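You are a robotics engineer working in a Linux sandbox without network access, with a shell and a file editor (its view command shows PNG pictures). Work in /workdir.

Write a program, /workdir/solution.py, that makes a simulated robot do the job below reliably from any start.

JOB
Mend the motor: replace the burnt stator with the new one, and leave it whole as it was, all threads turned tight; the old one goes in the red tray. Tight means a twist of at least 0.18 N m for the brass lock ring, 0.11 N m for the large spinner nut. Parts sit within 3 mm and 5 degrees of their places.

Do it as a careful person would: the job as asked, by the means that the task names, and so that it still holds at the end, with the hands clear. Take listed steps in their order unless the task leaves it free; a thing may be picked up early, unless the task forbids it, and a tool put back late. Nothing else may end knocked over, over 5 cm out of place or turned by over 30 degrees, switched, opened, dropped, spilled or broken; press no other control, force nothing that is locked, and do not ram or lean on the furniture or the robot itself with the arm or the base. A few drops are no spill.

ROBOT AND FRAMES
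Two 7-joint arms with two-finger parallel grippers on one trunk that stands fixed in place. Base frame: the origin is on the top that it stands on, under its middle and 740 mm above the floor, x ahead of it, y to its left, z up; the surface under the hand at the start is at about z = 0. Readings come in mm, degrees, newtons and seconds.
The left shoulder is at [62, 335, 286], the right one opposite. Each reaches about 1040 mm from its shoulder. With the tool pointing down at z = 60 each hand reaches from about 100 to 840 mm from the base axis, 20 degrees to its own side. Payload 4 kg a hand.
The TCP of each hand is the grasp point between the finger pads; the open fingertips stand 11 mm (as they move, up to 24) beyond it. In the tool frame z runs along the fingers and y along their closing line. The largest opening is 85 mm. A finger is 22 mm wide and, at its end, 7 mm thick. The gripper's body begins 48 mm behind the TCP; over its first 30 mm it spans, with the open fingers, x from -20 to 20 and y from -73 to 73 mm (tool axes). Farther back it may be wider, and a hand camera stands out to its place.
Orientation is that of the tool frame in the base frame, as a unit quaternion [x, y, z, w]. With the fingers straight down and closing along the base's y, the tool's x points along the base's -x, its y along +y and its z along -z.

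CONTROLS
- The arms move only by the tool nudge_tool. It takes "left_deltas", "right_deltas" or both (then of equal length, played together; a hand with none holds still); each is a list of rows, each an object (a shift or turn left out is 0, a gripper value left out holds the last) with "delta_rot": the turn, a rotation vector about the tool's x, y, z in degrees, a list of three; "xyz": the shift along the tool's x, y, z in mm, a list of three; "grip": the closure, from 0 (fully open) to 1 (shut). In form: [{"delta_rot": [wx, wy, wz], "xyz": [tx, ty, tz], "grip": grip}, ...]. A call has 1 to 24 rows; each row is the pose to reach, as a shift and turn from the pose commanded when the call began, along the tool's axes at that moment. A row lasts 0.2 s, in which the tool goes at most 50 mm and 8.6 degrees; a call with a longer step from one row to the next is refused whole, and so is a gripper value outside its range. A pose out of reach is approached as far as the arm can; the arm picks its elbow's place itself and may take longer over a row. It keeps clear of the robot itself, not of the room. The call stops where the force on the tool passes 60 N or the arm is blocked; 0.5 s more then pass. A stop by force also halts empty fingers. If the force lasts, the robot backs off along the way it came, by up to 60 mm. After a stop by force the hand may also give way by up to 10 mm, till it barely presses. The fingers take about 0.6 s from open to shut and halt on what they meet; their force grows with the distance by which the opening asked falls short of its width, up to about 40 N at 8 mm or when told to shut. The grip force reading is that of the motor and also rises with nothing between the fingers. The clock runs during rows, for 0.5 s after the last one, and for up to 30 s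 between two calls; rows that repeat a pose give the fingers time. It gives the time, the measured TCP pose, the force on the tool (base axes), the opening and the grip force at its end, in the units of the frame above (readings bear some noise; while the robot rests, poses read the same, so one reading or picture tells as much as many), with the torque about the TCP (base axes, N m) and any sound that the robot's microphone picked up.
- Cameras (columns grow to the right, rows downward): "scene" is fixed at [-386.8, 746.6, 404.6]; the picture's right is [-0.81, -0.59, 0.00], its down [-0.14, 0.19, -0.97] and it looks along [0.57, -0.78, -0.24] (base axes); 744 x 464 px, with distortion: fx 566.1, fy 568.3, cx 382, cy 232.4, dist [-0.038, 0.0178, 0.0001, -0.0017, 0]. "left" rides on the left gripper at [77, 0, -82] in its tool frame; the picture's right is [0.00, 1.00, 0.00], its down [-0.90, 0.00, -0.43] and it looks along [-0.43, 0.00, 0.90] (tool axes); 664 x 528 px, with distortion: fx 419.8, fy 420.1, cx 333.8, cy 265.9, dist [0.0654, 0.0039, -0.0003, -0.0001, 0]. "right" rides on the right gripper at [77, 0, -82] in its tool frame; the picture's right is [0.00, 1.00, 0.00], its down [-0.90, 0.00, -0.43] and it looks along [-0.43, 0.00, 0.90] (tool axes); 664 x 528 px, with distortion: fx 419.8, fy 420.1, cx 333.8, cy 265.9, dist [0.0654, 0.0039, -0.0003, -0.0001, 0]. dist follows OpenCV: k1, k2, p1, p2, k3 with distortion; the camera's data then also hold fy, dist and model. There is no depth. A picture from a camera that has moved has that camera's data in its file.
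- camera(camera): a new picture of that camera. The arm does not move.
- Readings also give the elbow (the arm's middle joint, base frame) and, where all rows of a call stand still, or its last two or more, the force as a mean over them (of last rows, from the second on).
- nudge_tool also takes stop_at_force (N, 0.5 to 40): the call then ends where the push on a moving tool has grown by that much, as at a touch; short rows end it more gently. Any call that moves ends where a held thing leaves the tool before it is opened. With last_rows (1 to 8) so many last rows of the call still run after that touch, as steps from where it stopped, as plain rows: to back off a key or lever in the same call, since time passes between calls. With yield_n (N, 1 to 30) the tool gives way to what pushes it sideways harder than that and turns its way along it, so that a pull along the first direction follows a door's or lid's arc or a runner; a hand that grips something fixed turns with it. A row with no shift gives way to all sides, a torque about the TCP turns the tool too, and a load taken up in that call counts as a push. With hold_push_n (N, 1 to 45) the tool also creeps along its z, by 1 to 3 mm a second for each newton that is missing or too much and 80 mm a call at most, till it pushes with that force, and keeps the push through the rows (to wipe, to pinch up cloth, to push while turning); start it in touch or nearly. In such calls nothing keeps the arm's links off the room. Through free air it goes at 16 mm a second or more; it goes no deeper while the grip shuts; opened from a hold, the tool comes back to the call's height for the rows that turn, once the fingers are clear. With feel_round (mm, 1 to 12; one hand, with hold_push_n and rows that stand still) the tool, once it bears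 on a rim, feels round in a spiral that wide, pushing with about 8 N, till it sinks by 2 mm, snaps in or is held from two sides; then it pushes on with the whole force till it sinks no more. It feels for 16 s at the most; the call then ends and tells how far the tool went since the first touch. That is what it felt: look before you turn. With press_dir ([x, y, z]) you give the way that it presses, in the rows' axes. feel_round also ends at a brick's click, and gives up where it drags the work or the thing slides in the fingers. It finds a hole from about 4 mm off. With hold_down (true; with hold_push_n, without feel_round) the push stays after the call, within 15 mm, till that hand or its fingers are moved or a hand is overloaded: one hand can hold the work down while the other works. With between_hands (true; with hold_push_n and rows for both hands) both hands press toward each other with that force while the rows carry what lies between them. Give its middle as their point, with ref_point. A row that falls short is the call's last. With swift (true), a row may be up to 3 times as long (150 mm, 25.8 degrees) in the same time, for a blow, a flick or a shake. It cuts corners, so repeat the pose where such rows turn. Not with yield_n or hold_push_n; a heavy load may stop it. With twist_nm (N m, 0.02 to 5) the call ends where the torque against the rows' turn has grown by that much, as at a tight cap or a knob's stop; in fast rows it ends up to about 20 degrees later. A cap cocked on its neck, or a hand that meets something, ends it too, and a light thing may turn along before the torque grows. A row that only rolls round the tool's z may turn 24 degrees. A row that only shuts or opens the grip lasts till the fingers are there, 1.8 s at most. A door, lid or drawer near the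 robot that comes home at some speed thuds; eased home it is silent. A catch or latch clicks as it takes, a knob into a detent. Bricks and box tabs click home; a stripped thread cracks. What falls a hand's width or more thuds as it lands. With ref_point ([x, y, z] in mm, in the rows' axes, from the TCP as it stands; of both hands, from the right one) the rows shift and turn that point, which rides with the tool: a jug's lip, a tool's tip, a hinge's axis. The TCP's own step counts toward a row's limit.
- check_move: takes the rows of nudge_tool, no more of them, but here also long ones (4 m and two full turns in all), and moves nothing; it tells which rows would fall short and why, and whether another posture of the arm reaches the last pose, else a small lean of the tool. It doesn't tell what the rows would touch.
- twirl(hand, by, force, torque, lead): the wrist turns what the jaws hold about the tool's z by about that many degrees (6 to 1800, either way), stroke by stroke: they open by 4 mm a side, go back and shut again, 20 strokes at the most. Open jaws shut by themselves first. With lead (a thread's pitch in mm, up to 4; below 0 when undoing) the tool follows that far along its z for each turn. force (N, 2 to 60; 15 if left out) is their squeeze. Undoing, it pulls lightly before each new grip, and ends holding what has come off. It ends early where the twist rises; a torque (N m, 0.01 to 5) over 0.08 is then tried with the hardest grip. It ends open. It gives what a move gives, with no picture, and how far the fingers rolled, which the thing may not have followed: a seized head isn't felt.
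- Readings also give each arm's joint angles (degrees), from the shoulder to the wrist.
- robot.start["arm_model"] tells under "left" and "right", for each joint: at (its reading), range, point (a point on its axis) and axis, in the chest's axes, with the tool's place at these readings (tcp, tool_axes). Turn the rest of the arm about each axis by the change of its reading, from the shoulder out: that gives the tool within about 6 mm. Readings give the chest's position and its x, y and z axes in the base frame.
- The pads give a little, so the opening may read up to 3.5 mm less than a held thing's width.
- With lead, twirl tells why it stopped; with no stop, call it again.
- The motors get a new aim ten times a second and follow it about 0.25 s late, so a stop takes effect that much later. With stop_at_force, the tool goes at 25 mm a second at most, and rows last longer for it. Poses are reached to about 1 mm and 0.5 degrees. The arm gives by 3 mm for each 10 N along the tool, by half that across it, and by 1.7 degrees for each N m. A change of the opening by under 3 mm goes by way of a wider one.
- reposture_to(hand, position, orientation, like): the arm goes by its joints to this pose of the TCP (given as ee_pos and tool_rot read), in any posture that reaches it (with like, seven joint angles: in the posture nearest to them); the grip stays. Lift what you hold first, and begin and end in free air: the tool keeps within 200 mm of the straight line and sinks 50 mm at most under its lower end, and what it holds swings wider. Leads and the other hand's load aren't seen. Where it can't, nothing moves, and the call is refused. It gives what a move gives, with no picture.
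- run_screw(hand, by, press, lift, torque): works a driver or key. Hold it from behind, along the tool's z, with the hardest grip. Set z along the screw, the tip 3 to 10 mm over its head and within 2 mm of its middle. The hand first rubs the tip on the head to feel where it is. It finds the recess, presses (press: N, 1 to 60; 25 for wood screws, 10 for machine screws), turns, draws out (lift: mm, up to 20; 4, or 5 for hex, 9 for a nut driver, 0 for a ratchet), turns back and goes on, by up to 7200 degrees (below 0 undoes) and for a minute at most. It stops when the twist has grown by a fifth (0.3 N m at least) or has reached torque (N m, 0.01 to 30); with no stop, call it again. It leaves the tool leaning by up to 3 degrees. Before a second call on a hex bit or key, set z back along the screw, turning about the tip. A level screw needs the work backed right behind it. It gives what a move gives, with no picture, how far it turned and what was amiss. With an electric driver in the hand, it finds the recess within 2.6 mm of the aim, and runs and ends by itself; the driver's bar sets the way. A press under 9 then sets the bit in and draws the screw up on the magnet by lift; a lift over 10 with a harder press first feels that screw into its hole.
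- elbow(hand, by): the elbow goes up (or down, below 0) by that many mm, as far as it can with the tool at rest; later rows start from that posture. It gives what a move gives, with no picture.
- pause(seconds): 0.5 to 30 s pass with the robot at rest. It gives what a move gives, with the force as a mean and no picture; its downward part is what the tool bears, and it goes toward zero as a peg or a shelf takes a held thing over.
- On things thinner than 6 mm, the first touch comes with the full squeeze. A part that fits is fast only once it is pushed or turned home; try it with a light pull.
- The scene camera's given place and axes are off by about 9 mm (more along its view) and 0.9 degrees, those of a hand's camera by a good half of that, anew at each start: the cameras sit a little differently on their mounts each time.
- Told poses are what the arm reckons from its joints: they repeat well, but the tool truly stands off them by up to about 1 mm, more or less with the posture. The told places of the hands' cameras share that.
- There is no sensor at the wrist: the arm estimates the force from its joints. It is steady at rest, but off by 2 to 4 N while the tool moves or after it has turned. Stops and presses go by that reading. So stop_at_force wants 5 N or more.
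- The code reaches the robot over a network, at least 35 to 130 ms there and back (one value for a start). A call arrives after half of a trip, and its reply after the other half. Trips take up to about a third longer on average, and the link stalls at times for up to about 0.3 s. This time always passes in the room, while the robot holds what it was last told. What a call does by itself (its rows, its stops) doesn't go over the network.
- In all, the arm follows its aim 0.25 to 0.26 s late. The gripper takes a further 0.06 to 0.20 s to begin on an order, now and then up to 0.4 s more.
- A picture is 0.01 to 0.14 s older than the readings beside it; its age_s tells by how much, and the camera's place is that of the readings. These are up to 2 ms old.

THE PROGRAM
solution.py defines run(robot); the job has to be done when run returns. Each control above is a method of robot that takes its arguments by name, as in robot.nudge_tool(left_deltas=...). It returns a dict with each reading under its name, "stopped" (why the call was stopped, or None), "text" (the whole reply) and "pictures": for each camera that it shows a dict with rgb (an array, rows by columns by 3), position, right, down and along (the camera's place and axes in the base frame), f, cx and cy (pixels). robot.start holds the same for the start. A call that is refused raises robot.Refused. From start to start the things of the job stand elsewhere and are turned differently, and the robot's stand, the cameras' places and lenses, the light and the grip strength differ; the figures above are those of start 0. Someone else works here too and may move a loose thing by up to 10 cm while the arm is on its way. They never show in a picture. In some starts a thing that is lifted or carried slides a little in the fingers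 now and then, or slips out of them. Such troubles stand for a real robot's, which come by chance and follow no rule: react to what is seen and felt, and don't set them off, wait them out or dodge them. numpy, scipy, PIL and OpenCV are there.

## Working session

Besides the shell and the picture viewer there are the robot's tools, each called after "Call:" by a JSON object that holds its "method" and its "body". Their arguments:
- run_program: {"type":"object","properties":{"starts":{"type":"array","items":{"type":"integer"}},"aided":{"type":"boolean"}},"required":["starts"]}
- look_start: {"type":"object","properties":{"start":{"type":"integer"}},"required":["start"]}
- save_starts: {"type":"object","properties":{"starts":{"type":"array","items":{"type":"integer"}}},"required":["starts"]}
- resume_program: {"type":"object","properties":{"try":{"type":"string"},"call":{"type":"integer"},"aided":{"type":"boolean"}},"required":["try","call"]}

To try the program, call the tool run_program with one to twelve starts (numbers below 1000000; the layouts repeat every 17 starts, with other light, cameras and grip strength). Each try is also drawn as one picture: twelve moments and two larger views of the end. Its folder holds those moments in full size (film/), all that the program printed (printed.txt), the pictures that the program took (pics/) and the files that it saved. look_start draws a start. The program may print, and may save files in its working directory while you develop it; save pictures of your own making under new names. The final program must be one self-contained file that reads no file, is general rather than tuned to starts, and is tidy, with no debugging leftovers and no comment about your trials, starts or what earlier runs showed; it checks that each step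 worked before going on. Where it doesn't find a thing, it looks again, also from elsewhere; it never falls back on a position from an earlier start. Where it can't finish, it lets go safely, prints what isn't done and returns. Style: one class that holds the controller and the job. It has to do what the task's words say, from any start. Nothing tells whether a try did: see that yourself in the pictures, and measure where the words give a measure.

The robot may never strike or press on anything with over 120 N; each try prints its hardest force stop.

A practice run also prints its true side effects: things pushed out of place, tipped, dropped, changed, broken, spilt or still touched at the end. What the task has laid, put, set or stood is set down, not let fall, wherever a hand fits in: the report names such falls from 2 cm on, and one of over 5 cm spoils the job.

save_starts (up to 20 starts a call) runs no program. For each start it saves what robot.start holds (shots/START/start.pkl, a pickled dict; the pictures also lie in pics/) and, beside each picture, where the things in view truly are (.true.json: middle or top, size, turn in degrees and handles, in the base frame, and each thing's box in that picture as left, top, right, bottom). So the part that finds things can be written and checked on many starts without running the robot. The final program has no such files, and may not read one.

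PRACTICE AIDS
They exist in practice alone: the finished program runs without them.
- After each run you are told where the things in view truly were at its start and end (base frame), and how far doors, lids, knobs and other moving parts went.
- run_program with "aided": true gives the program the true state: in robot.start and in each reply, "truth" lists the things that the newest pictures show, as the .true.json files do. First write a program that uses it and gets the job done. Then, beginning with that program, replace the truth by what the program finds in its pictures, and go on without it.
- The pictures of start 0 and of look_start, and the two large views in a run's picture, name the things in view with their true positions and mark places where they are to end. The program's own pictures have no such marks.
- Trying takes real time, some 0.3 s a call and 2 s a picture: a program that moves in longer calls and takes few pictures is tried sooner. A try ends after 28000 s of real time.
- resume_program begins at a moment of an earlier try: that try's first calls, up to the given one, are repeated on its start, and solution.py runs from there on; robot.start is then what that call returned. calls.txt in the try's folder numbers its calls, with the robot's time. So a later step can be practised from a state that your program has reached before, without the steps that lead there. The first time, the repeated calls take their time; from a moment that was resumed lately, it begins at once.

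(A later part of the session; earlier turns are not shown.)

```bash
cd /workdir; sed -n 1,420p solution.py
```

```text
"""Mend the motor: swap the burnt stator for the new one and build the motor up again.

The left hand does the work. The rotor (bell, propeller, washer and spinner nut) comes off
as one piece; then follow the lock ring, the spacer collar and the stator. The right hand
only helps to turn a part back that has slipped and landed upside down.

Lengths are mm and angles degrees, in the base frame. A pose is (x, y, z, heading, tilt): the
TCP, the direction in which the hand camera stands out, and the lean of the fingers toward it.
"""
from contextlib import suppress
from itertools import product
from types import SimpleNamespace as Record

import cv2
import numpy as np
from scipy import ndimage
from scipy.optimize import least_squares
from scipy.spatial.transform import Rotation

UP = np.array([0.0, 0.0, 1.0])
RAISE = np.array([0.0, 0.0, 1.0, 0.0, 0.0])
ROLL = np.array([0.0, 0.0, 0.0, 1.0, 0.0])

FULL_GAP = 85.0
PAD_HALF_WIDTH = 11.0
CAMERA_MOUNT = np.array([77.0, 0.0, -82.0])
WRIST_BEHIND_TCP = 309.0
FOREARM = 314.0
UPPER_ARM = 421.0

SCREWS = np.array([[42.0, 57.0, 10.5], [42.0, -57.0, 10.5], [-42.0, -57.0, 10.5], [-42.0, 57.0, 10.5]])
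PLATE_HALF = (50.0, 65.0)
PLATE_TOP = 10.0
POST_TOP = 73.0
THREAD_PITCH = 1.0
THREAD_TURNS = 3
RING_TIGHT = 0.18
NUT_TIGHT = 0.11
NUT_FLATS = 7.5
BLADE_LENGTH = 100.0
BLADE_LEVEL = 49.0
BLADES = np.array(list(product(np.linspace(-BLADE_LENGTH, BLADE_LENGTH, 41), (-8, 8), [BLADE_LEVEL - 5])))
ROTOR_GRIPS = (0, 15, -15, 30, -30, 180, 165, -165, 150, -150)
TRAY_HALF = (65.0, 50.0)
TRAY_FLOOR = 4.0
TRAY_RIM = 28.0
LEAFLET_HALF_WIDTH = 210.0
LEAFLET_DEPTH = 193.0
LEAFLET_TOP = np.array([153.0, 0.0, 265.0])

MAP_CORNER = np.array([-250.0, -550.0])
MAP_CELL = 2.0
MAP_SHAPE = (525, 625)
MARGINS = np.array([2, 4, 6, 10, 14, 20, 28, 36])
CEILING = 480.0
LOOK_HEIGHT = 85.0
CARRY_HEIGHT = 22.0
HANDOVER = np.array([340.0, 0.0, 420.0])
OVERHANG = 7.0
SURVEY = [(350, 380, 380, -80, 15), (290, 110, 380, -90, 15), (160, -100, 380, -90, 15)]
SECOND_SURVEY = [(300, -200, 380, 0, 15), (140, -100, 380, 60, 15), (300, 60, 380, 0, 15), (380, 330, 380, 60, 15)]


class MotorMender:
    """The controller and the job."""

    def __init__(self, robot):
        self.robot = robot
        self.reply = robot.start
        chest = np.array(robot.start['chest position'])
        self.shoulders = {hand: chest + model['point'][0] * (1 - UP)
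                          for hand, model in robot.start['arm_model'].items() if hand in ('left', 'right')}
        self.hand = 'left'
        self.at = None
        self.gap = FULL_GAP
        self.held = self.grasp = self.seen_in_hand = None
        self.heard = ''
        self.mount_error = np.zeros(6)
        self.white = np.ones(3)
        self.random = np.random.default_rng(0)
        self.cells = np.dstack([*(np.indices(MAP_SHAPE) * MAP_CELL + MAP_CORNER[:, None, None]), np.zeros(MAP_SHAPE)])
        self.bare = np.zeros(MAP_SHAPE, bool)
        self.wall = np.inf
        self.motor = self.leaflet = self.tray = None
        self.first_yaw = self.rotor_grip = None
        self.rotor = self.part('rotor', radius=24.5, height=82, seat=37, grip=24,
                               face=40, edges=(24.5,), roundness=0.3, tint='red', band=(20, 24))
        self.ring = self.part('lock ring', radius=13, height=9, seat=63, grip=1,
                              face=9, edges=(7.2, 13), roundness=0.4, tint='brass', band=(8, 12),
                              chamfer=0.45, arc=70)
        self.collar = self.part('collar', radius=12.5, height=6, seat=57, grip=1,
                                face=6, edges=(7.5, 12.5), roundness=0.53, tint='pale', band=(8, 12),
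                                chamfer=0.2, arc=180)
        self.burnt = self.part('burnt stator', radius=20, height=18, seat=39, grip=2,
                               face=18, edges=(7, 10.5, 19), roundness=0.42, tint='dark', band=(11, 18))
        self.fresh = self.part('new stator', radius=20, height=18, seat=39, grip=2,
                               face=18, edges=(7, 10.5, 17.7), roundness=0.35, tint='copper', band=(11, 17),
                               chamfer=0.24, arc=70)
        self.parts = [self.rotor, self.ring, self.collar, self.burnt, self.fresh]

    @staticmethod
    def part(name, chamfer=np.inf, **measures):
        """A round part. Heights count from its foot: grip for the fingertips, face for the face that is
        seen. That face has round edges, which must show at least so much roundness, and a tinted band.
        seat is the foot's level on the post. On the underside the bore has a chamfer, whose edge is at
        least so strong beside the bore's own, over an arc to either side of the camera."""
        return Record(name=name, foot=None, yaw=0.0, mounted=False, on_rim=False, overturned=False, fittings=0,
                      chamfer=chamfer, chamfer_limit=np.inf, **measures)

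    # ---------------------------------------------------------------- geometry

    @staticmethod
    def frame(pose):
        """The tool's orientation at one pose or at many."""
        pose = np.asarray(pose, float)
        return Rotation.from_euler('ZY', pose[..., 3:5] + [-180, 180], degrees=True)

    @staticmethod
    def turned(points, yaw):
        """Points turned about the vertical."""
        x, y, z = np.moveaxis(np.asarray(points, float), -1, 0)
        c, s = np.cos(np.radians(yaw)), np.sin(np.radians(yaw))
        return np.stack(np.broadcast_arrays(c * x - s * y, s * x + c * y, z), -1)

    @staticmethod
    def wrapped(angle, period=360):
        return (angle + period / 2) % period - period / 2

    @staticmethod
    def span(vectors):
        """Horizontal length."""
        return np.hypot(vectors[..., 0], vectors[..., 1])

    @staticmethod
    def fingertip(gap):
        """How far the fingertips stand beyond the TCP at this opening."""
        return np.sqrt(57.15 ** 2 - (gap / 2 - 5.6) ** 2) - 32.9

    def bearing(self, point):
        """The direction of a point from the working arm's shoulder."""
        away = np.asarray(point)[..., :3] - self.shoulders[self.hand]
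        return np.degrees(np.arctan2(away[..., 1], away[..., 0]))

    def local(self, thing, points):
        return self.turned(points - thing.centre, -thing.yaw)

    def over(self, thing, points, half):
        """Whether points lie over a rectangle round a thing's centre."""
        return (np.abs(self.local(thing, points)[..., :2]) < half).all(-1)

    def grounded(self, point):
        """The place under a point where a loose part would rest."""
        level = 0.0
        if self.over(self.motor, point, PLATE_HALF):
            level = PLATE_TOP
        elif self.tray and self.over(self.tray, point, TRAY_HALF):
            level = TRAY_FLOOR
        return np.array([point[0], point[1], level])

    # ---------------------------------------------------------------- arm control

    def reading(self, name):
        return np.array(self.reply[f'{self.hand}_{name}'], float)

    def measured(self):
        """The pose that the arm reports, with its heading counted from the arm's own direction."""
        position = self.reading('ee_pos')
        axes = Rotation.from_quat(self.reading('tool_rot')).as_matrix()
        heading = np.degrees(np.arctan2(axes[0, 1], -axes[1, 1]))
        near = self.bearing(position) if self.at is None else self.at[3]
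        return np.r_[position, near + self.wrapped(heading - near), np.degrees(np.arctan2(axes[2, 0], -axes[2, 2]))]

    def sync(self):
        """Take the measured pose as the one that the next rows count from."""
        self.at = self.measured()
        self.axes = Rotation.from_quat(self.reading('tool_rot'))

    def nudge(self, poses, **options):
        """Play one row for each pose; tell whether all were reached."""
        back = self.axes.inv()
        rows = [{'xyz': back.apply(pose[:3] - self.at[:3]).tolist(),
                 'delta_rot': (back * self.frame(pose)).as_rotvec(degrees=True).tolist(),
                 'grip': float(1 - self.gap / FULL_GAP)} for pose in poses]
        self.reply = self.robot.nudge_tool(**{f'{self.hand}_deltas': rows}, **options)
        self.heard += ''.join(line for line in self.reply['text'].splitlines() if line.startswith('heard'))
        if self.reply['stopped'] and 'stop_at_force' in options:
            self.at = np.r_[poses[-1][:2], self.reading('ee_pos')[2], poses[-1][3:]]
            return False
        if self.reply['stopped'] or 'out of reach' in self.reply['text']:
            self.at = poses[len(poses) // 2]
            self.sync()
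            return False
        self.at, self.axes = np.array(poses[-1]), self.frame(poses[-1])
        return True

    def move(self, path, step=25.0, swing=7.0, **options):
        """Go to a pose, or through several, in rows of at most step mm and swing degrees."""
        path = np.vstack([self.at, path])
        legs = np.diff(path, axis=0)
        rows = np.maximum(np.linalg.norm(legs[:, :3], axis=1) / step, np.linalg.norm(legs[:, 3:], axis=1) / swing)
        rows = np.r_[0, np.cumsum(rows + 1e-6)]
        marks = np.r_[np.linspace(0, rows[-1], int(rows[-1]) + 2)[1:], rows[-1]]
        poses = np.stack([np.interp(marks, rows, column) for column in path.T], 1)
        return all(self.nudge(chunk, **options) for chunk in np.array_split(poses, (len(poses) + 23) // 24))

    def trim(self):
        """In free air, draw the pose that the rows count from a little toward the measured one."""
        error = (self.axes.inv() * Rotation.from_quat(self.reading('tool_rot'))).as_rotvec()
        self.axes = self.axes * Rotation.from_rotvec(0.3 * error)
        self.at = self.at + 0.3 * (self.measured() - self.at)

    def set_gap(self, gap):
        if gap != self.gap:
            self.gap = gap
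            self.nudge([self.at])

    def feel(self, level, force):
        """Go straight up or down toward a level until something really resists; tell whether it was reached."""
        goal = self.at + RAISE * (level - self.at[2])
        while True:
            before = self.at[2]
            if self.move(goal, step=2.5, stop_at_force=force):
                return True
            if abs(self.at[2] - level) > abs(before - level) - 1:
                return False

    def reposture(self, hand, pose):
        """Draw a hand up and back, then bring its arm to a pose with the elbow upright."""
        self.hand, self.at, self.gap = hand, None, FULL_GAP
        self.sync()
        self.move(self.at + RAISE * max(0, pose[2] - self.at[2]))
        self.move(np.r_[min(self.at[0], 380), self.at[1:]])
        turn = self.bearing(pose)
        self.reply = self.robot.reposture_to(
            hand=hand, position=[float(value) for value in pose[:3]], orientation=self.frame(pose).as_quat().tolist(),
            like=[float(-turn), 5.0, 0.0, 85.0, 0.0, 90.0, float(turn - pose[3])])
        self.at = None
        self.sync()
        if np.linalg.norm(self.at[:3] - pose[:3]) > 20:
            raise RuntimeError(f'the {hand} arm did not reach its starting posture')

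    def assist(self, position, orientation, gap):
        """Take the right hand straight to a place, asking for an opening; give the opening that it has there."""
        back = Rotation.from_quat(self.reply['right_tool_rot']).inv()
        shift, turn = back.apply(position - self.reply['right_ee_pos']), (back * orientation).as_rotvec(degrees=True)
        rows = [{'xyz': (share * shift).tolist(), 'delta_rot': (share * turn).tolist(), 'grip': 1 - gap / FULL_GAP}
                for share in np.linspace(0, 1, 24)]
        self.reply = self.robot.nudge_tool(right_deltas=rows)
        if np.linalg.norm(position - self.reply['right_ee_pos']) > 8:
            raise RuntimeError('the right hand was stopped on its way')
        return self.reply['right_finger_gap']

    # ---------------------------------------------------------------- keeping clear

    @staticmethod
    def disc(radius):
        return cv2.getStructuringElement(cv2.MORPH_ELLIPSE, (2 * int(radius / MAP_CELL) + 1,) * 2)

    def relief(self, skip=()):
        """Height maps of everything that the hand must not touch, widened by each of MARGINS."""
        cells, tall = self.cells, 2000.0
        x, y = cells[..., 0], cells[..., 1]
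        shapes = [(x > self.wall, tall),
                  (self.span(cells) < 51, 76.0),
                  ((np.abs(y) < 20) & (x < 15), 110 + (15 - x) * 4)]
        if 'bracket' not in skip:
            shapes.append(((np.abs(y) < 25) & (x < 80), 113.0))
        for shoulder, back in product(self.shoulders.values(), (0, 16)):
            shapes.append((self.span(cells - shoulder + [back, 0, 0]) < 49, tall))
        if self.leaflet:
            deep, wide, _ = np.moveaxis(self.local(self.leaflet, cells), -1, 0)
            shapes.append(((np.abs(wide) < LEAFLET_HALF_WIDTH + 3) & (deep > -2) & (deep < LEAFLET_DEPTH),
                           np.minimum(deep / LEAFLET_TOP[0], 1) * LEAFLET_TOP[2] + 8))
        if self.tray:
            walls = self.over(self.tray, cells, TRAY_HALF) & ~self.over(self.tray, cells, np.subtract(TRAY_HALF, 6))
            shapes.append((walls, TRAY_RIM + 2))
        if self.motor:
            shapes.append((self.over(self.motor, cells, PLATE_HALF), PLATE_TOP))
            if 'post' not in skip:
                away = self.span(cells - self.motor.centre)
                shapes += [(away < 25, 22.0), (away < 8, POST_TOP)]
        for part in self.parts:
            if part.foot is None or part is self.held or part.name in skip or (part.mounted and 'post' in skip):
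                continue
            shapes.append((self.span(cells - part.foot) < part.radius, part.foot[2] + part.height))
            if part is self.rotor:
                blades = self.over(Record(centre=part.foot, yaw=part.yaw), cells, (BLADE_LENGTH + 2, 12))
                shapes.append((blades, part.foot[2] + BLADE_LEVEL + 6))
        height = np.zeros(MAP_SHAPE, np.float32)
        for inside, top in shapes:
            np.maximum(height, top, out=height, where=inside, casting='unsafe')
        maps = []
        for more in np.diff(MARGINS, prepend=0):
            height = cv2.dilate(height, self.disc(more))
            maps.append(height)
        return np.stack(maps)

    def hand_points(self, gap):
        """Points on the underside of the gripper, its camera and the wrist, in the tool frame."""
        tip, half = self.fingertip(gap), gap / 2
        finger = [(11, half, tip), (11, half + 8, tip), (12, half + 15, tip - 18), (13, half + 23, tip - 32),
                  (20, half + 8, tip - 38), (14, half + 31, tip - 44), (16, max(half + 31, 64), -58)]
        points = [(x * wide, side * y, z) for (wide, y, z), x, side in product(finger, (-1, 0, 1), (-1, 1))]
        points += [(x, y, -62) for x, y in product(range(-30, 31, 15), range(-42, 43, 14))]
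        points += [(x, y, -68) for x, y in product(range(48, 105, 14), range(-24, 25, 12))]
        points += [(x, y, -145) for x, y in product((30, 55, 80), (-47, 47))]
        rings = ((40, -84, 20), (47, -135, 20), (47, -220, 30), (47, -WRIST_BEHIND_TCP, 30))
        return np.vstack([points, *(self.turned([radius, 0, z], np.arange(0, 360, step)) for radius, z, step in rings)])

    def load_points(self):
        """Points on the underside of the held part, in the tool frame."""
        part = self.held
        points = [np.zeros((1, 3)), self.turned([part.radius, 0, 0], np.arange(0, 360, 30)),
                  self.turned([part.radius / 2, 0, 0], np.arange(0, 360, 60))]
        if part is self.rotor:
            points.append(self.turned(BLADES, part.yaw))
        return self.frame(self.grasp).inv().apply(np.vstack(points) + part.foot + UP - self.grasp[:3])

    def body(self, gap=None):
        """The hand as it is, or opened to a gap, with what it holds."""
        if self.held is None:
            return self.hand_points(gap or self.gap)
        return np.vstack([self.hand_points(gap or 2 * self.held.radius), self.load_points()])

    def lowest(self, poses, body, maps, levels):
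        """For each pose, the lowest TCP height at which the body clears the map of the given level."""
        points = body.astype(np.float32) @ self.frame(poses).as_matrix().astype(np.float32).transpose(0, 2, 1)
        i, j = (np.clip((points[..., k] + (poses[:, k, None] - MAP_CORNER[k])) / MAP_CELL + 0.5,
                        0, MAP_SHAPE[k] - 1).astype(int) for k in (0, 1))
        return (maps[np.reshape(levels, (-1, 1)), i, j] - points[..., 2]).max(1)

    def reachable(self, poses):
        """Whether the elbow and the wrist's roll stay within their ranges, the wrist bent
        the same way as always, and the forearm ahead of the mast."""
        fingers = self.frame(poses).apply(UP)
        wrist = poses[:, :3] - fingers * WRIST_BEHIND_TCP
        arm, bearing = wrist - self.shoulders[self.hand], self.bearing(wrist)
        stretch = np.linalg.norm(arm, axis=1)
        bend = ((stretch ** 2 + FOREARM ** 2 - UPPER_ARM ** 2) / (2 * FOREARM) - (fingers * arm).sum(1)) / stretch
        return ((stretch > 258) & (stretch < 710) & (self.span(arm) > 170) & (np.abs(poses[:, 3] - bearing) < 155)
                & (bend > 0.1) & ((bearing > wrist[:, 1] / 30 - 96) | (wrist[:, 1] > 90)))

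    def slack(self, poses, body, skip=()):
        """The widest of MARGINS that the body keeps at each pose; 0 where it touches or can't get there."""
        maps = self.relief(skip)
        slack = np.zeros(len(poses))
        free = np.flatnonzero(self.reachable(poses))
        for level, margin in enumerate(MARGINS):
            if len(free):
                free = free[self.lowest(poses[free], body, maps, level) <= poses[free, 2]]
                slack[free] = margin
        return slack

    def best_pose(self, poses, body, purpose, skip=(), enough=14, cost=0.0):
        """Of these poses, a roomy and upright one that is near the present heading."""
        slack = self.slack(poses, body, skip)
        if not slack.any():
            raise RuntimeError(f'there is no room to {purpose}')
        cost = (cost + 0.3 * np.abs(poses[:, 4]) + 0.004 * np.abs(poses[:, 3] - self.at[3])
                + 0.005 * np.abs(poses[:, 3] - self.bearing(poses)) - np.minimum(slack, enough))
        return poses[np.argmin(np.where(slack > 0, cost, np.inf))]

    def route(self, goal):
        """A short, low and free path from here to a pose."""
        maps, body, start = self.relief(), self.body(), self.at

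        def paths(bends, count):
            along = np.linspace(0, 1, count)[:, None]
            along = along - 0.1 * np.sin(2 * np.pi * along)
            poses = start + (goal - start) * along + np.sin(np.pi * along * [1, 2]) @ bends
            lengths = np.linalg.norm(np.diff(poses, axis=1)[..., [0, 1, 3, 4]], axis=2)
            gone = np.pad(np.cumsum(lengths, 1), ((0, 0), (1, 0)))
            margin = np.minimum(2 + 0.25 * np.minimum(gone, gone[:, -1:] - gone), 14)
            levels = np.searchsorted(MARGINS, margin, 'right') - 1
            floor = self.lowest(poses.reshape(-1, 5), body, maps, levels).reshape(margin.shape)
            squeeze = np.zeros(margin.shape)
            while (narrow := (floor > CEILING) & (levels > 0)).any():
                levels[narrow] -= 1
                squeeze[narrow] += 1
                floor[narrow] = self.lowest(poses[narrow], body, maps, levels[narrow])
            floor = np.maximum(floor + 0.7 * margin, min(start[2], goal[2]) if self.held else poses[..., 2])
            floor[:, [0, -1]] = np.maximum(floor[:, [0, -1]], [start[2], goal[2]])
            blocked = floor > CEILING
            floor = np.minimum(np.maximum.accumulate(floor, 1), np.maximum.accumulate(floor[:, ::-1], 1)[:, ::-1])
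            poses[..., 2] = np.minimum(floor[:, None] - 1.5 * np.abs(gone[:, None] - gone[..., None]), CEILING).max(2)
            blocked[:, 1:-1] |= ~self.reachable(poses.reshape(-1, 5)).reshape(margin.shape)[:, 1:-1]
            effort = 1 + poses[..., 2] / 150 + squeeze ** 2
            return poses, (lengths * effort[:, 1:]).sum(1) + 3 * floor.max(1) + 2000 * blocked.sum(1)

        best, scatter = np.zeros((2, 5)), np.array([[120, 120, 0, 50, 4], [50, 50, 0, 25, 4]])
        for count in (28, 56, 84):
            for spread in (1.0, 0.5, 0.2):
                bends = best + self.random.normal(size=(100, 2, 5)) * scatter * spread
                bends[..., 4] *= bool(abs(start[4]) + abs(goal[4]) > 2)
                bends[0] = best
                best = bends[np.argmin(paths(bends, count)[1])]
            path = paths(best[None], 200)[0][0]
            if path[:, 2].max() < CEILING:
                return np.vstack([path, goal])
        raise RuntimeError('there is no free way for the hand')

    def raise_elbow(self, limit):
        """Stand the elbow up again if it has swung out sideways by more than a limit."""
        side = self.turned(self.reading('elbow') - self.shoulders[self.hand], -self.bearing(self.at))[1]
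        if abs(side) > limit:
            self.reply = self.robot.elbow(hand=self.hand, by=300)

    def travel(self, goal):
        """Bring the hand to a pose in free air; tell whether it got there with its load."""
        goal, loaded = np.array(goal, float), self.held is not None
        for _ in range(3):
            distance = np.linalg.norm((goal - self.at) * (1 - RAISE))
            legs = int(distance / 220 + abs(goal[4] - self.at[4]) / 15) + 1
            for leg in np.array_split(self.route(goal), legs) if distance > 4 else [goal]:
                arrived = self.move(leg, step=18 if loaded else 28)
                if loaded and not self.holding():
                    return False
                if not arrived:
                    break
                self.raise_elbow(140)
```

```bash
cd /workdir; sed -n 420,850p solution.py
```

```text
                self.raise_elbow(140)
            else:
                self.trim()
                return True
            self.move(np.r_[self.at[:4], self.at[4] / 2] + RAISE * 30)
            self.raise_elbow(50)
        raise RuntimeError('the arm was stopped on its way')

    # ---------------------------------------------------------------- seeing

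    def look(self):
        """A picture from the working hand, tied to the pose that the arm reports."""
        picture = self.robot.camera(camera=self.hand)['pictures'][self.hand]
        tool = Rotation.from_quat(self.reading('tool_rot'))
        return Record(picture=picture, tool=tool, gap=float(self.reading('finger_gap')),
                      position=self.reading('ee_pos') + tool.apply(CAMERA_MOUNT),
                      axes=np.array([picture['right'], picture['down'], picture['along']]).T)

    def project(self, view, points):
        """The pixels of points, and whether they are in the picture and clear of the fingers."""
        lens = view.picture
        rays = points - (view.position + view.axes @ self.mount_error[:3])
        seen = rays @ (view.axes @ Rotation.from_rotvec(self.mount_error[3:], degrees=True).as_matrix())
        x, y = (seen[..., k] / np.maximum(seen[..., 2], 1) for k in (0, 1))
        k1, k2, p1, p2, k3 = lens.get('dist', np.zeros(5))
        r2 = np.minimum(x * x + y * y, 2)
        bulge = 1 + r2 * (k1 + r2 * (k2 + r2 * k3))
        u = lens['cx'] + lens['f'] * (x * bulge + 2 * p1 * x * y + p2 * (r2 + 2 * x * x))
        v = lens['cy'] + lens.get('fy', lens['f']) * (y * bulge + p1 * (r2 + 2 * y * y) + 2 * p2 * x * y)
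        rows, columns = lens['rgb'].shape[:2]
        back, side, ahead = np.moveaxis(rays @ view.tool.as_matrix() * [-1, 1, 1], -1, 0)
        hidden = ((ahead * 62 < back * (84 + self.fingertip(view.gap)))
                  & (np.abs(side * 80 + back * self.mount_error[0]) > back * view.gap / 2))
        return np.stack([u, v], -1), (r2 < 2) & (u > 0) & (u < columns - 1) & (v > 0) & (v < rows - 1) & ~hidden

    def colours(self, view, points):
        """The balanced colours that a picture shows at a grid of points, and which of them it shows."""
        pixels, seen = self.project(view, points)
        image = (view.picture['rgb'] / self.white).astype(np.float32)
        pixels = np.clip(pixels, -1, 4000).astype(np.float32)
        return cv2.remap(image, pixels, None, cv2.INTER_LINEAR, borderMode=cv2.BORDER_REPLICATE), seen

    @staticmethod
    def patch(centre, half, cell):
        """A level square grid of points."""
        steps = np.arange(-round(half / cell), round(half / cell) + 1) * cell
        return centre + np.dstack([*np.meshgrid(steps, steps, indexing='ij'), np.zeros((len(steps),) * 2)])

    @staticmethod
    def peak(score, points):
        """The place and the value of a score's highest point."""
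        i, j = np.unravel_index(np.argmax(score), score.shape)
        near = np.s_[max(i - 2, 0):i + 3, max(j - 2, 0):j + 3]
        weights = np.maximum(score[near] - np.median(score[near]), 0) + 1e-9
        return np.tensordot(weights, points[near], 2) / weights.sum(), float(score[i, j])

    @staticmethod
    def tinted(image, tint, cell=MAP_CELL):
        """Where an image has one of the colours of the job's things."""
        hue, saturation, value = cv2.split(cv2.cvtColor(cv2.GaussianBlur(image, (0, 0), 0.8), cv2.COLOR_RGB2HSV))
        if tint in ('pale', 'dark'):
            size = 2 * int((20 if tint == 'pale' else 36) / cell) + 1
            around = cv2.medianBlur(np.clip(value, 0, 255).astype(np.uint8), min(size, 255))
            if tint == 'pale':
                return (value > 1.12 * around) & (saturation < 0.3)
            return value < np.maximum(0.7 * around, 42)
        low, high = {'red': (-25, 13), 'copper': (13, 34), 'brass': (33, 62)}[tint]
        return ((hue - low) % 360 < high - low) & (saturation > 0.42) & (value > 35)

    @staticmethod
    def bench_coloured(image, seen):
        """Where the seen part of an image has its commonest colour, which is the bench's."""
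        shade = np.log(cv2.GaussianBlur(image, (0, 0), 1.5) + 5)
        chroma = shade - shade.mean(2, keepdims=True)
        bench = np.median(chroma[seen & (shade.mean(2) < np.log(100))], axis=0)
        return seen & (np.linalg.norm(chroma - bench, axis=2) < 0.65 * np.linalg.norm(bench))

    @staticmethod
    def rectangles(mask):
        """The middle, length, width and direction of each patch in a mask of the map."""
        outlines, _ = cv2.findContours(mask.T.astype(np.uint8, order='C'), cv2.RETR_EXTERNAL, cv2.CHAIN_APPROX_SIMPLE)
        for middle, sides, yaw in map(cv2.minAreaRect, outlines):
            yield (np.r_[MAP_CORNER + np.multiply(middle, MAP_CELL), 0], max(sides) * MAP_CELL, min(sides) * MAP_CELL,
                   yaw + 90 * (sides[1] > sides[0]))

    def spot(self, view, part, foot, reach):
        """Where a picture shows a part's foot within reach of a place, or None."""
        cell = 0.3 if reach < 30 else 1.0
        points = self.patch(foot + UP * part.face, reach + part.radius + 18, cell)
        image, seen = self.colours(view, points)
        offsets = self.patch(np.zeros(3), part.radius + 14, cell)
        radius, angle = self.span(offsets), np.arctan2(offsets[..., 1], offsets[..., 0])

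        def mean(field, weights, factor=1.0):
            return cv2.filter2D(field.astype(np.float32), -1, (weights * factor / weights.sum()).astype(np.float32))

        smooth = cv2.GaussianBlur(np.log(image + 12), (0, 0), max(0.4 / cell, 0.7))
        dx, dy = np.gradient(smooth, cell, axis=(0, 1))
        power = (dx * dx + dy * dy).sum(2) + 1e-9
        weight = 1 / (power + 0.12 * np.sqrt(power))
        rims = sum(np.exp(-0.5 * ((radius - edge) / (0.7 * cell)) ** 2) / edge for edge in part.edges)
        roundness = (mean((dx * dx - dy * dy).sum(2) * weight, rims, np.cos(2 * angle))
                     + mean((2 * dx * dy).sum(2) * weight, rims, np.sin(2 * angle)))
        tint = self.tinted(image, part.tint, cell)
        band = (radius > part.band[0]) & (radius < part.band[1])
        colour = mean(tint, band) - mean(tint & seen, np.abs(radius - part.radius - 10) < 4)
        likely = roundness == ndimage.maximum_filter(roundness, int(3 / cell) | 1)
        likely &= self.span(points - foot) <= reach
        if part is not self.held:
            likely &= mean(seen, band) > 0.7
            if foot[2] >= part.seat:
                likely &= (colour > 0.3) | (roundness > 0.53)
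            else:
                likely &= (colour > 0.3) & (roundness > part.roundness)
                others = [other.foot for other in self.parts if other is not part and other.foot is not None]
                for taken in [self.motor.centre, *others]:
                    likely &= self.span(points - taken) > 24
        place, score = self.peak(roundness * ndimage.maximum_filter(likely, 5), points)
        return place - UP * part.face if score > 0.15 else None

    def propeller_yaw(self, view):
        """The direction of the blades that is nearest to the one last known."""
        yaws = self.rotor.yaw + np.arange(-90.0, 90.0)
        along = np.r_[-90:-32:3, 33:91:3]
        shades, seen = [], True
        for side in (-13, -3, 3, 13):
            line = np.stack(np.broadcast_arrays(along, side, BLADE_LEVEL), 1)
            image, shown = self.colours(view, self.rotor.foot + self.turned(line, yaws[:, None]))
            shades.append(np.log(image[..., [0, 2]].mean(2) + 12))
            seen = seen & shown
        ridge = np.clip(np.minimum(shades[1] - shades[0], shades[2] - shades[3]), 0, 0.3) * seen
        score = ndimage.gaussian_filter1d(ridge.sum(1), 2, mode='wrap')
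        return yaws[np.argmax(score)] if score.max() > 0.5 else None

    def screw_map(self, view, centre, half, cell):
        """How much each point round a place looks like a screw head of the motor's plate."""
        points = self.patch(centre, half + 6, cell)
        image, seen = self.colours(view, points)
        template = np.clip((self.span(self.patch(np.zeros(3), 6, cell)) - 4) / 0.8 + 0.5, 0, 1).astype(np.float32)
        match = cv2.matchTemplate(image.mean(2), template, cv2.TM_CCOEFF_NORMED)
        return np.pad(match, len(template) // 2) * ndimage.minimum_filter(seen, len(template)), points

    def find_motor(self, views):
        """The red bell that has the plate's four screws round it."""
        best, found = 2.0, None
        for view in views:
            level = np.r_[view.position[:2], self.rotor.seat + self.rotor.face]
            points = self.patch(level, 360, MAP_CELL)
            image, seen = self.colours(view, points)
            red = ndimage.gaussian_filter((self.tinted(image, 'red') & seen).astype(float), 8)
            for bell in points[(red == ndimage.maximum_filter(red, 25)) & (red > 0.08) & (red < 0.6)]:
                match, grid = self.screw_map(view, np.r_[bell[:2], SCREWS[0, 2]], 100, 1.0)
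                match = ndimage.gaussian_filter(ndimage.maximum_filter(match, 5), 1)
                for yaw in range(-90, 90, 2):
                    shifts = np.round(self.turned(SCREWS, yaw)[:, :2]).astype(int)
                    votes = sum(np.roll(match, -shift, (0, 1)) ** 2 for shift in shifts)
                    centre, score = self.peak(votes * (self.span(grid - bell) < 25), grid)
                    if score > best:
                        best, found = score, Record(centre=centre * (1 - UP), yaw=yaw)
        return found

    def find_leaflet(self, views):
        """The middle of the leaflet's foot and the way it leans, from its bright outline."""
        across, slope = np.array([0.0, 1.0, 0.0]), LEAFLET_TOP / np.linalg.norm(LEAFLET_TOP)
        edges = [(across * wide, slope) for wide in np.linspace(-190, 190, 10)]
        edges += [(across * side * LEAFLET_HALF_WIDTH + slope * high, -across * side)
                  for side, high in product((-1, 1), np.linspace(20, 200, 5))]
        edges += [(across * side * LEAFLET_HALF_WIDTH + [deep, 0, 0], -across * side)
                  for side, deep in product((-1, 1), np.linspace(30, 170, 3))]
        outline, inward = np.array(edges).transpose(1, 0, 2)
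        best = np.array([[330.0, 0.0, 0.0]])
        for step, counts, keep in ((16, (13, 25, 9), 60), (5.3, (2, 2, 2), 20), (1.5, (2, 2, 2), 1)):
            axes = [np.arange(-count, count + 1) * step * scale for count, scale in zip(counts, (1, 1, 0.3))]
            guesses = (best[:, None] + np.array(list(product(*axes)))).reshape(-1, 3)
            feet, yaws, total = guesses[:, None] * (1 - UP), guesses[:, 2:], 0
            for view in views:
                (inner, seen_in), (outer, seen_out) = (
                    self.colours(view, feet + self.turned(outline + inward * shift, yaws))
                    for shift in (0.8 * step + 2, -0.8 * step - 2))
                contrast = np.log((inner.min(2) + 12) / (outer.min(2) + 12))
                total = total + np.clip(contrast, -0.7, 0.7) * (seen_in & seen_out)
            foot, sides = total[:, :10].sum(1), total[:, 10:].sum(1)
            order = np.argsort(-np.maximum(foot, 0) * sides)[:keep]
            best = guesses[order]
        return Record(centre=best[0] * (1 - UP), yaw=best[0, 2]) if min(foot[order], sides[order]) > 2.5 else None

    def find_tray(self, views):
        """The red rectangle of the tray's size."""
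        best, found = 16.0, None
        for view in views:
            image, seen = self.colours(view, self.cells + UP * (TRAY_RIM - 2))
            for middle, length, width, yaw in self.rectangles(self.tinted(image, 'red') & seen):
                misfit = max(abs(length - 2 * TRAY_HALF[0]), abs(width - 2 * TRAY_HALF[1]))
                if misfit < best:
                    best, found = misfit, Record(centre=middle, yaw=yaw)
        return found

    def tray_stands(self, view):
        """Whether, ahead of the held part, a picture shows the tray's red where it was and none beside it."""
        points = self.patch(self.tray.centre + UP * (TRAY_RIM - 2), 130, MAP_CELL)
        image, seen = self.colours(view, points)
        red = self.tinted(image, 'red')
        seen &= self.turned(points - self.at[:3], -self.at[3])[..., 0] > 8
        inside = seen & self.over(self.tray, points, np.subtract(TRAY_HALF, 6))
        outside = seen & ~self.over(self.tray, points, np.add(TRAY_HALF, 10))
        return (red & inside).sum() > 0.85 * inside.sum() and (red & outside).sum() < 0.08 * inside.sum()

    def find_loose(self, views, part):
        """A part that lies anywhere in these pictures."""
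        for view in views:
            rough = self.spot(view, part, view.position * (1 - UP), 0.75 * view.position[2] + 40)
            foot = None if rough is None else self.spot(view, part, self.grounded(rough), 10)
            if foot is not None:
                return foot
        return None

    def find_askew(self, views, part, near):
        """A part that has fallen near a place and leans or stands on its rim: a patch as long
        as the part is wide, which stands out from its ground in most of the pictures."""
        ground = self.relief()[3]
        votes = np.zeros(MAP_SHAPE)
        for view in views:
            image, seen = self.colours(view, self.cells + UP * part.radius)
            odd = np.where(self.bare & (ground == 0), ~self.bench_coloured(image, seen), self.tinted(image, part.tint))
            votes += (odd - 0.7) * (seen & (self.span(self.cells - view.position) < 0.7 * view.position[2]))
        patches = ((votes > 0.5) & (ground <= PLATE_TOP)).astype(np.uint8)
        best, found = part.radius + 8, None
        for middle, length, width, yaw in self.rectangles(cv2.morphologyEx(patches, cv2.MORPH_CLOSE, self.disc(4))):
            misfit = abs(length - 2 * part.radius) + abs(width - part.height) / 3 + self.span(middle - near) / 20
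            if misfit < best:
                best, found, part.yaw = misfit, self.grounded(middle), yaw
        return found

    def map_bench(self, views):
        """Mark where some picture shows the bare bench, which ends at a wall."""
        for view in views:
            self.bare |= self.bench_coloured(*self.colours(view, self.cells))
        self.wall = self.cells[self.bare][:, 0].max() + 10

    def calibrate(self, views):
        """Fit the camera's seat on the hand and the motor's place to the screws seen in these pictures."""
        sightings = []
        for view, screw in product(views, SCREWS):
            expected = self.motor.centre + self.turned(screw, self.motor.yaw)
            place, score = self.peak(*self.screw_map(view, expected, 18, 0.3))
            if score > 0.85:
                sightings.append((view, screw, self.project(view, place)[0]))

        def misfit(values):
            self.mount_error, self.motor = values[:6], Record(centre=np.r_[values[6:8], 0], yaw=values[8])
            errors = [self.project(view, self.motor.centre + self.turned(screw, self.motor.yaw))[0] - pixel
                      for view, screw, pixel in sightings]
            return np.concatenate([values[:3] / 15, values[3:6] / 1.5, *errors])

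        if len(sightings) < 3:
            raise RuntimeError("the screws of the motor's plate were not seen")
        values = np.r_[self.mount_error, self.motor.centre[:2], self.motor.yaw]
        for loss in ('soft_l1', 'cauchy'):
            values = least_squares(misfit, values, loss=loss).x
        return int((np.linalg.norm(misfit(values)[6:].reshape(-1, 2), axis=1) < 1).sum())

    def balance_colours(self, views):
        """Measure the camera's colour cast on the motor's grey plate."""
        strips = self.turned([[(x, y, PLATE_TOP) for y in range(-44, 45, 4)] for x in (-46, 46)], self.motor.yaw)
        samples = [self.colours(view, self.motor.centre + strips) for view in views]
        self.white = np.median(np.vstack([image[seen] for image, seen in samples]), axis=0) / [100, 100, 105]

    def look_from(self, pose):
        self.travel(pose)
        return self.look()

    def look_down(self, point, height, heading=None):
        """Look at a place from about this far above it, from a side where the hand has room."""
        headings = self.bearing(point) + np.arange(-150, 151, 10)
        poses = np.array([np.r_[point + UP * (height + more) + self.turned([-back, 0, 0], turn), turn, 0]
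                          for more, back, turn in product((0, 40, 90, 160, 240), (0, 50, 100), headings)])
        wanted = self.at[3] if heading is None else heading
        cost = 0.1 * np.linalg.norm(poses[:, :3] - point - UP * height, axis=1) + 0.1 * np.abs(poses[:, 3] - wanted)
        return self.look_from(self.best_pose(poses, self.body(), 'look', cost=cost))

    def survey(self):
        """Find the things of the job, and measure the motor's axis and the camera's seat."""
        self.reposture('right', (150, -650, 400, -100, 0))
        self.reposture('left', (350, 280, 400, -80, 0))
        views = []
        for poses in (SURVEY, SECOND_SURVEY):
            views += [self.look_from(pose) for pose in poses]
            self.motor = self.find_motor(views)
            self.leaflet = self.find_leaflet(views)
            self.tray = self.find_tray(views)
            missing = [name for name in ('motor', 'leaflet', 'tray') if not getattr(self, name)]
            if not missing:
                break
        else:
            raise RuntimeError(f'the {missing[0]} was not found')
        self.calibrate(views)
        self.note_mounted(self.rotor)
        close = []
        for turn, height in ((0, 240), (-70, 170), (10, 160), (100, 170)):
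            close.append(self.look_down(self.motor.centre, height, self.bearing(self.motor.centre) + turn))
            agreeing = self.calibrate(views + close)
        if agreeing < 10:
            raise RuntimeError("the motor's axis could not be measured")
        self.balance_colours(close)
        self.leaflet = self.find_leaflet(views + close[:1]) or self.leaflet
        self.tray = self.find_tray(views) or self.tray
        self.map_bench(views)
        for part in (self.burnt, self.collar, self.ring, self.rotor):
            self.note_mounted(part)
        self.rotor.yaw = self.first_yaw = next((yaw for yaw in map(self.propeller_yaw, close) if yaw is not None), None)
        if self.first_yaw is None:
            raise RuntimeError('the propeller was not seen')
        self.fresh.foot = self.find_loose(close[:1] + views[::-1], self.fresh)
        if self.fresh.foot is None:
            self.search(self.fresh, self.motor.centre - [0, 120, 0])

    def note_mounted(self, part):
        part.foot, part.mounted = self.motor.centre + UP * part.seat, True

    def views_round(self, near, height):
        """One new picture after another: first of a place from three sides, then of the whole bench."""
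        near = near * (1 - UP)
        self.move(self.at + RAISE * max(0, 150 - self.at[2]))
        if not self.holding():
            self.set_gap(FULL_GAP)
        for more, turn in ((0, 0), (0, 90), (80, -80)):
            yield self.look_down(near, height + more, self.bearing(near) + turn)
        for pose in SURVEY[::-1] + SECOND_SURVEY[::-1]:
            yield self.look_from(pose)

    def search(self, part, near, off_post=False):
        """Find a part that is not where it was: it may have fallen on the post, lie anywhere or stand on its rim."""
        part.foot, part.mounted, part.on_rim = None, False, False
        seat, views = self.motor.centre + UP * part.seat, []
        off_post = off_post or self.span(near - seat) > 20
        for view in self.views_round(near, 200):
            part.foot = self.find_loose([view], part)
            if part.foot is None and not off_post and self.spot(view, part, seat, 3) is not None:
                self.note_mounted(part)
            if part.foot is not None:
                if part is self.rotor:
                    part.yaw = self.propeller_yaw(view) or part.yaw
                return
            views.append(view)
        if part is not self.rotor:
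            part.foot, part.on_rim = self.find_askew(views, part, near), True
        if part.foot is None:
            raise RuntimeError(f'the {part.name} was not found')

    def search_tray(self):
        for view in self.views_round(self.tray.centre, 240):
            if tray := self.find_tray([view]):
                self.tray = tray
                return
        raise RuntimeError('the red tray was not found again')

    # ---------------------------------------------------------------- handling

    @staticmethod
    def opening(part):
        return 2 * part.radius + 14

    def grips(self, part):
        return abs(self.reading('finger_gap') + 1 - (part.height if part.on_rim else 2 * part.radius)) < 4

    def holding(self):
        """Whether the held part is still gripped as it was. If it has slipped and the fingers
        have caught it by another place, it is lowered until it rests before they open."""
        part = self.held
        if part and not self.grips(part):
            self.held, part.foot, part.mounted = None, None, False
            if self.reading('finger_gap') > 3:
                self.feel(self.fingertip(0) + 1, 7)
                self.set_gap(self.opening(part))
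        return self.held is not None

    def grasp_poses(self, part, headings, tilts=(0,), offsets=(0,)):
        """The poses that put the pads round a part, which lies so far off their middles.
        Those are left out in which leaning pads would cover too little of its side."""
        heading, tilt, offset = np.array(list(product(headings, tilts, offsets)), float).T
        uncovered = (PAD_HALF_WIDTH + offset * np.sign(tilt)) * np.abs(np.sin(np.radians(tilt)))
        poses = np.c_[part.foot + np.outer(part.grip + uncovered, UP), heading, tilt]
        poses[:, :3] -= self.frame(poses).apply(np.outer(offset, [1, 0, 0]) + UP * self.fingertip(2 * part.radius))
        return poses[uncovered <= (part.face - part.grip) / 2]

    def carry_poses(self, feet, headings, leans=(0,)):
        """The poses that put the held part, upright or leaning so much, with its foot at one of these places."""
        poses = np.array([(*foot, heading, lean) for foot, heading, lean in product(feet, headings, leans)], float)
        poses[:, 2] += self.held.radius * np.abs(np.sin(np.radians(poses[:, 4])))
        poses[:, 4] += self.grasp[4]
        poses[:, :3] += poses[:, :3] - self.carried(self.held.foot, poses)
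        return poses

    def carried(self, point, pose):
        """Where a point of the held part, given as it was when gripped, is with the hand at a pose."""
        return pose[..., :3] + (self.frame(pose) * self.frame(self.grasp).inv()).apply(point - self.grasp[:3])

    def headings(self, point, step=10):
        return self.bearing(point) + np.arange(-150, 151, step)

    def reach_down(self, part, pose):
        """Lower the open fingers round a part; tell whether they got there untouched."""
        return (self.move(pose + RAISE * (part.face - part.grip + 5), step=15)
                and (self.feel(pose[2], 12) or self.at[2] < pose[2] + 1.5))

    def close_on(self, part):
        """Shut the fingers on a part and note how it sits in them; tell whether it is held.
        One that has fallen and stands on its rim is pinched by its faces."""
        self.set_gap(0)
        part.on_rim = not part.mounted and part is not self.rotor and 2 < self.reading('finger_gap') < part.height + 3
        if not self.grips(part):
            self.set_gap(self.opening(part))
            return False
        self.held, self.grasp = part, self.measured()
        self.seen_in_hand = self.spot(self.look(), part, part.foot, 8)
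        return True

    def slid(self):
        """Whether the held part has shifted in the fingers since they shut on it; less strict after each new grip."""
        part = self.held
        first = part.foot if self.seen_in_hand is None else self.seen_in_hand
        expected = self.carried(first, self.measured())
        seen = self.spot(self.look(), part, expected, 10)
        shift = 10 if seen is None else max(self.span(seen - expected), self.span(first - part.foot) / 2)
        part.fittings += 1
        return shift > 1.3 * part.fittings

    def upside_down(self):
        """Whether the held part, after a fall, shows the chamfer of its underside.
        Once it has been turned over, this face must show more of it than the other did."""
        part = self.held
```

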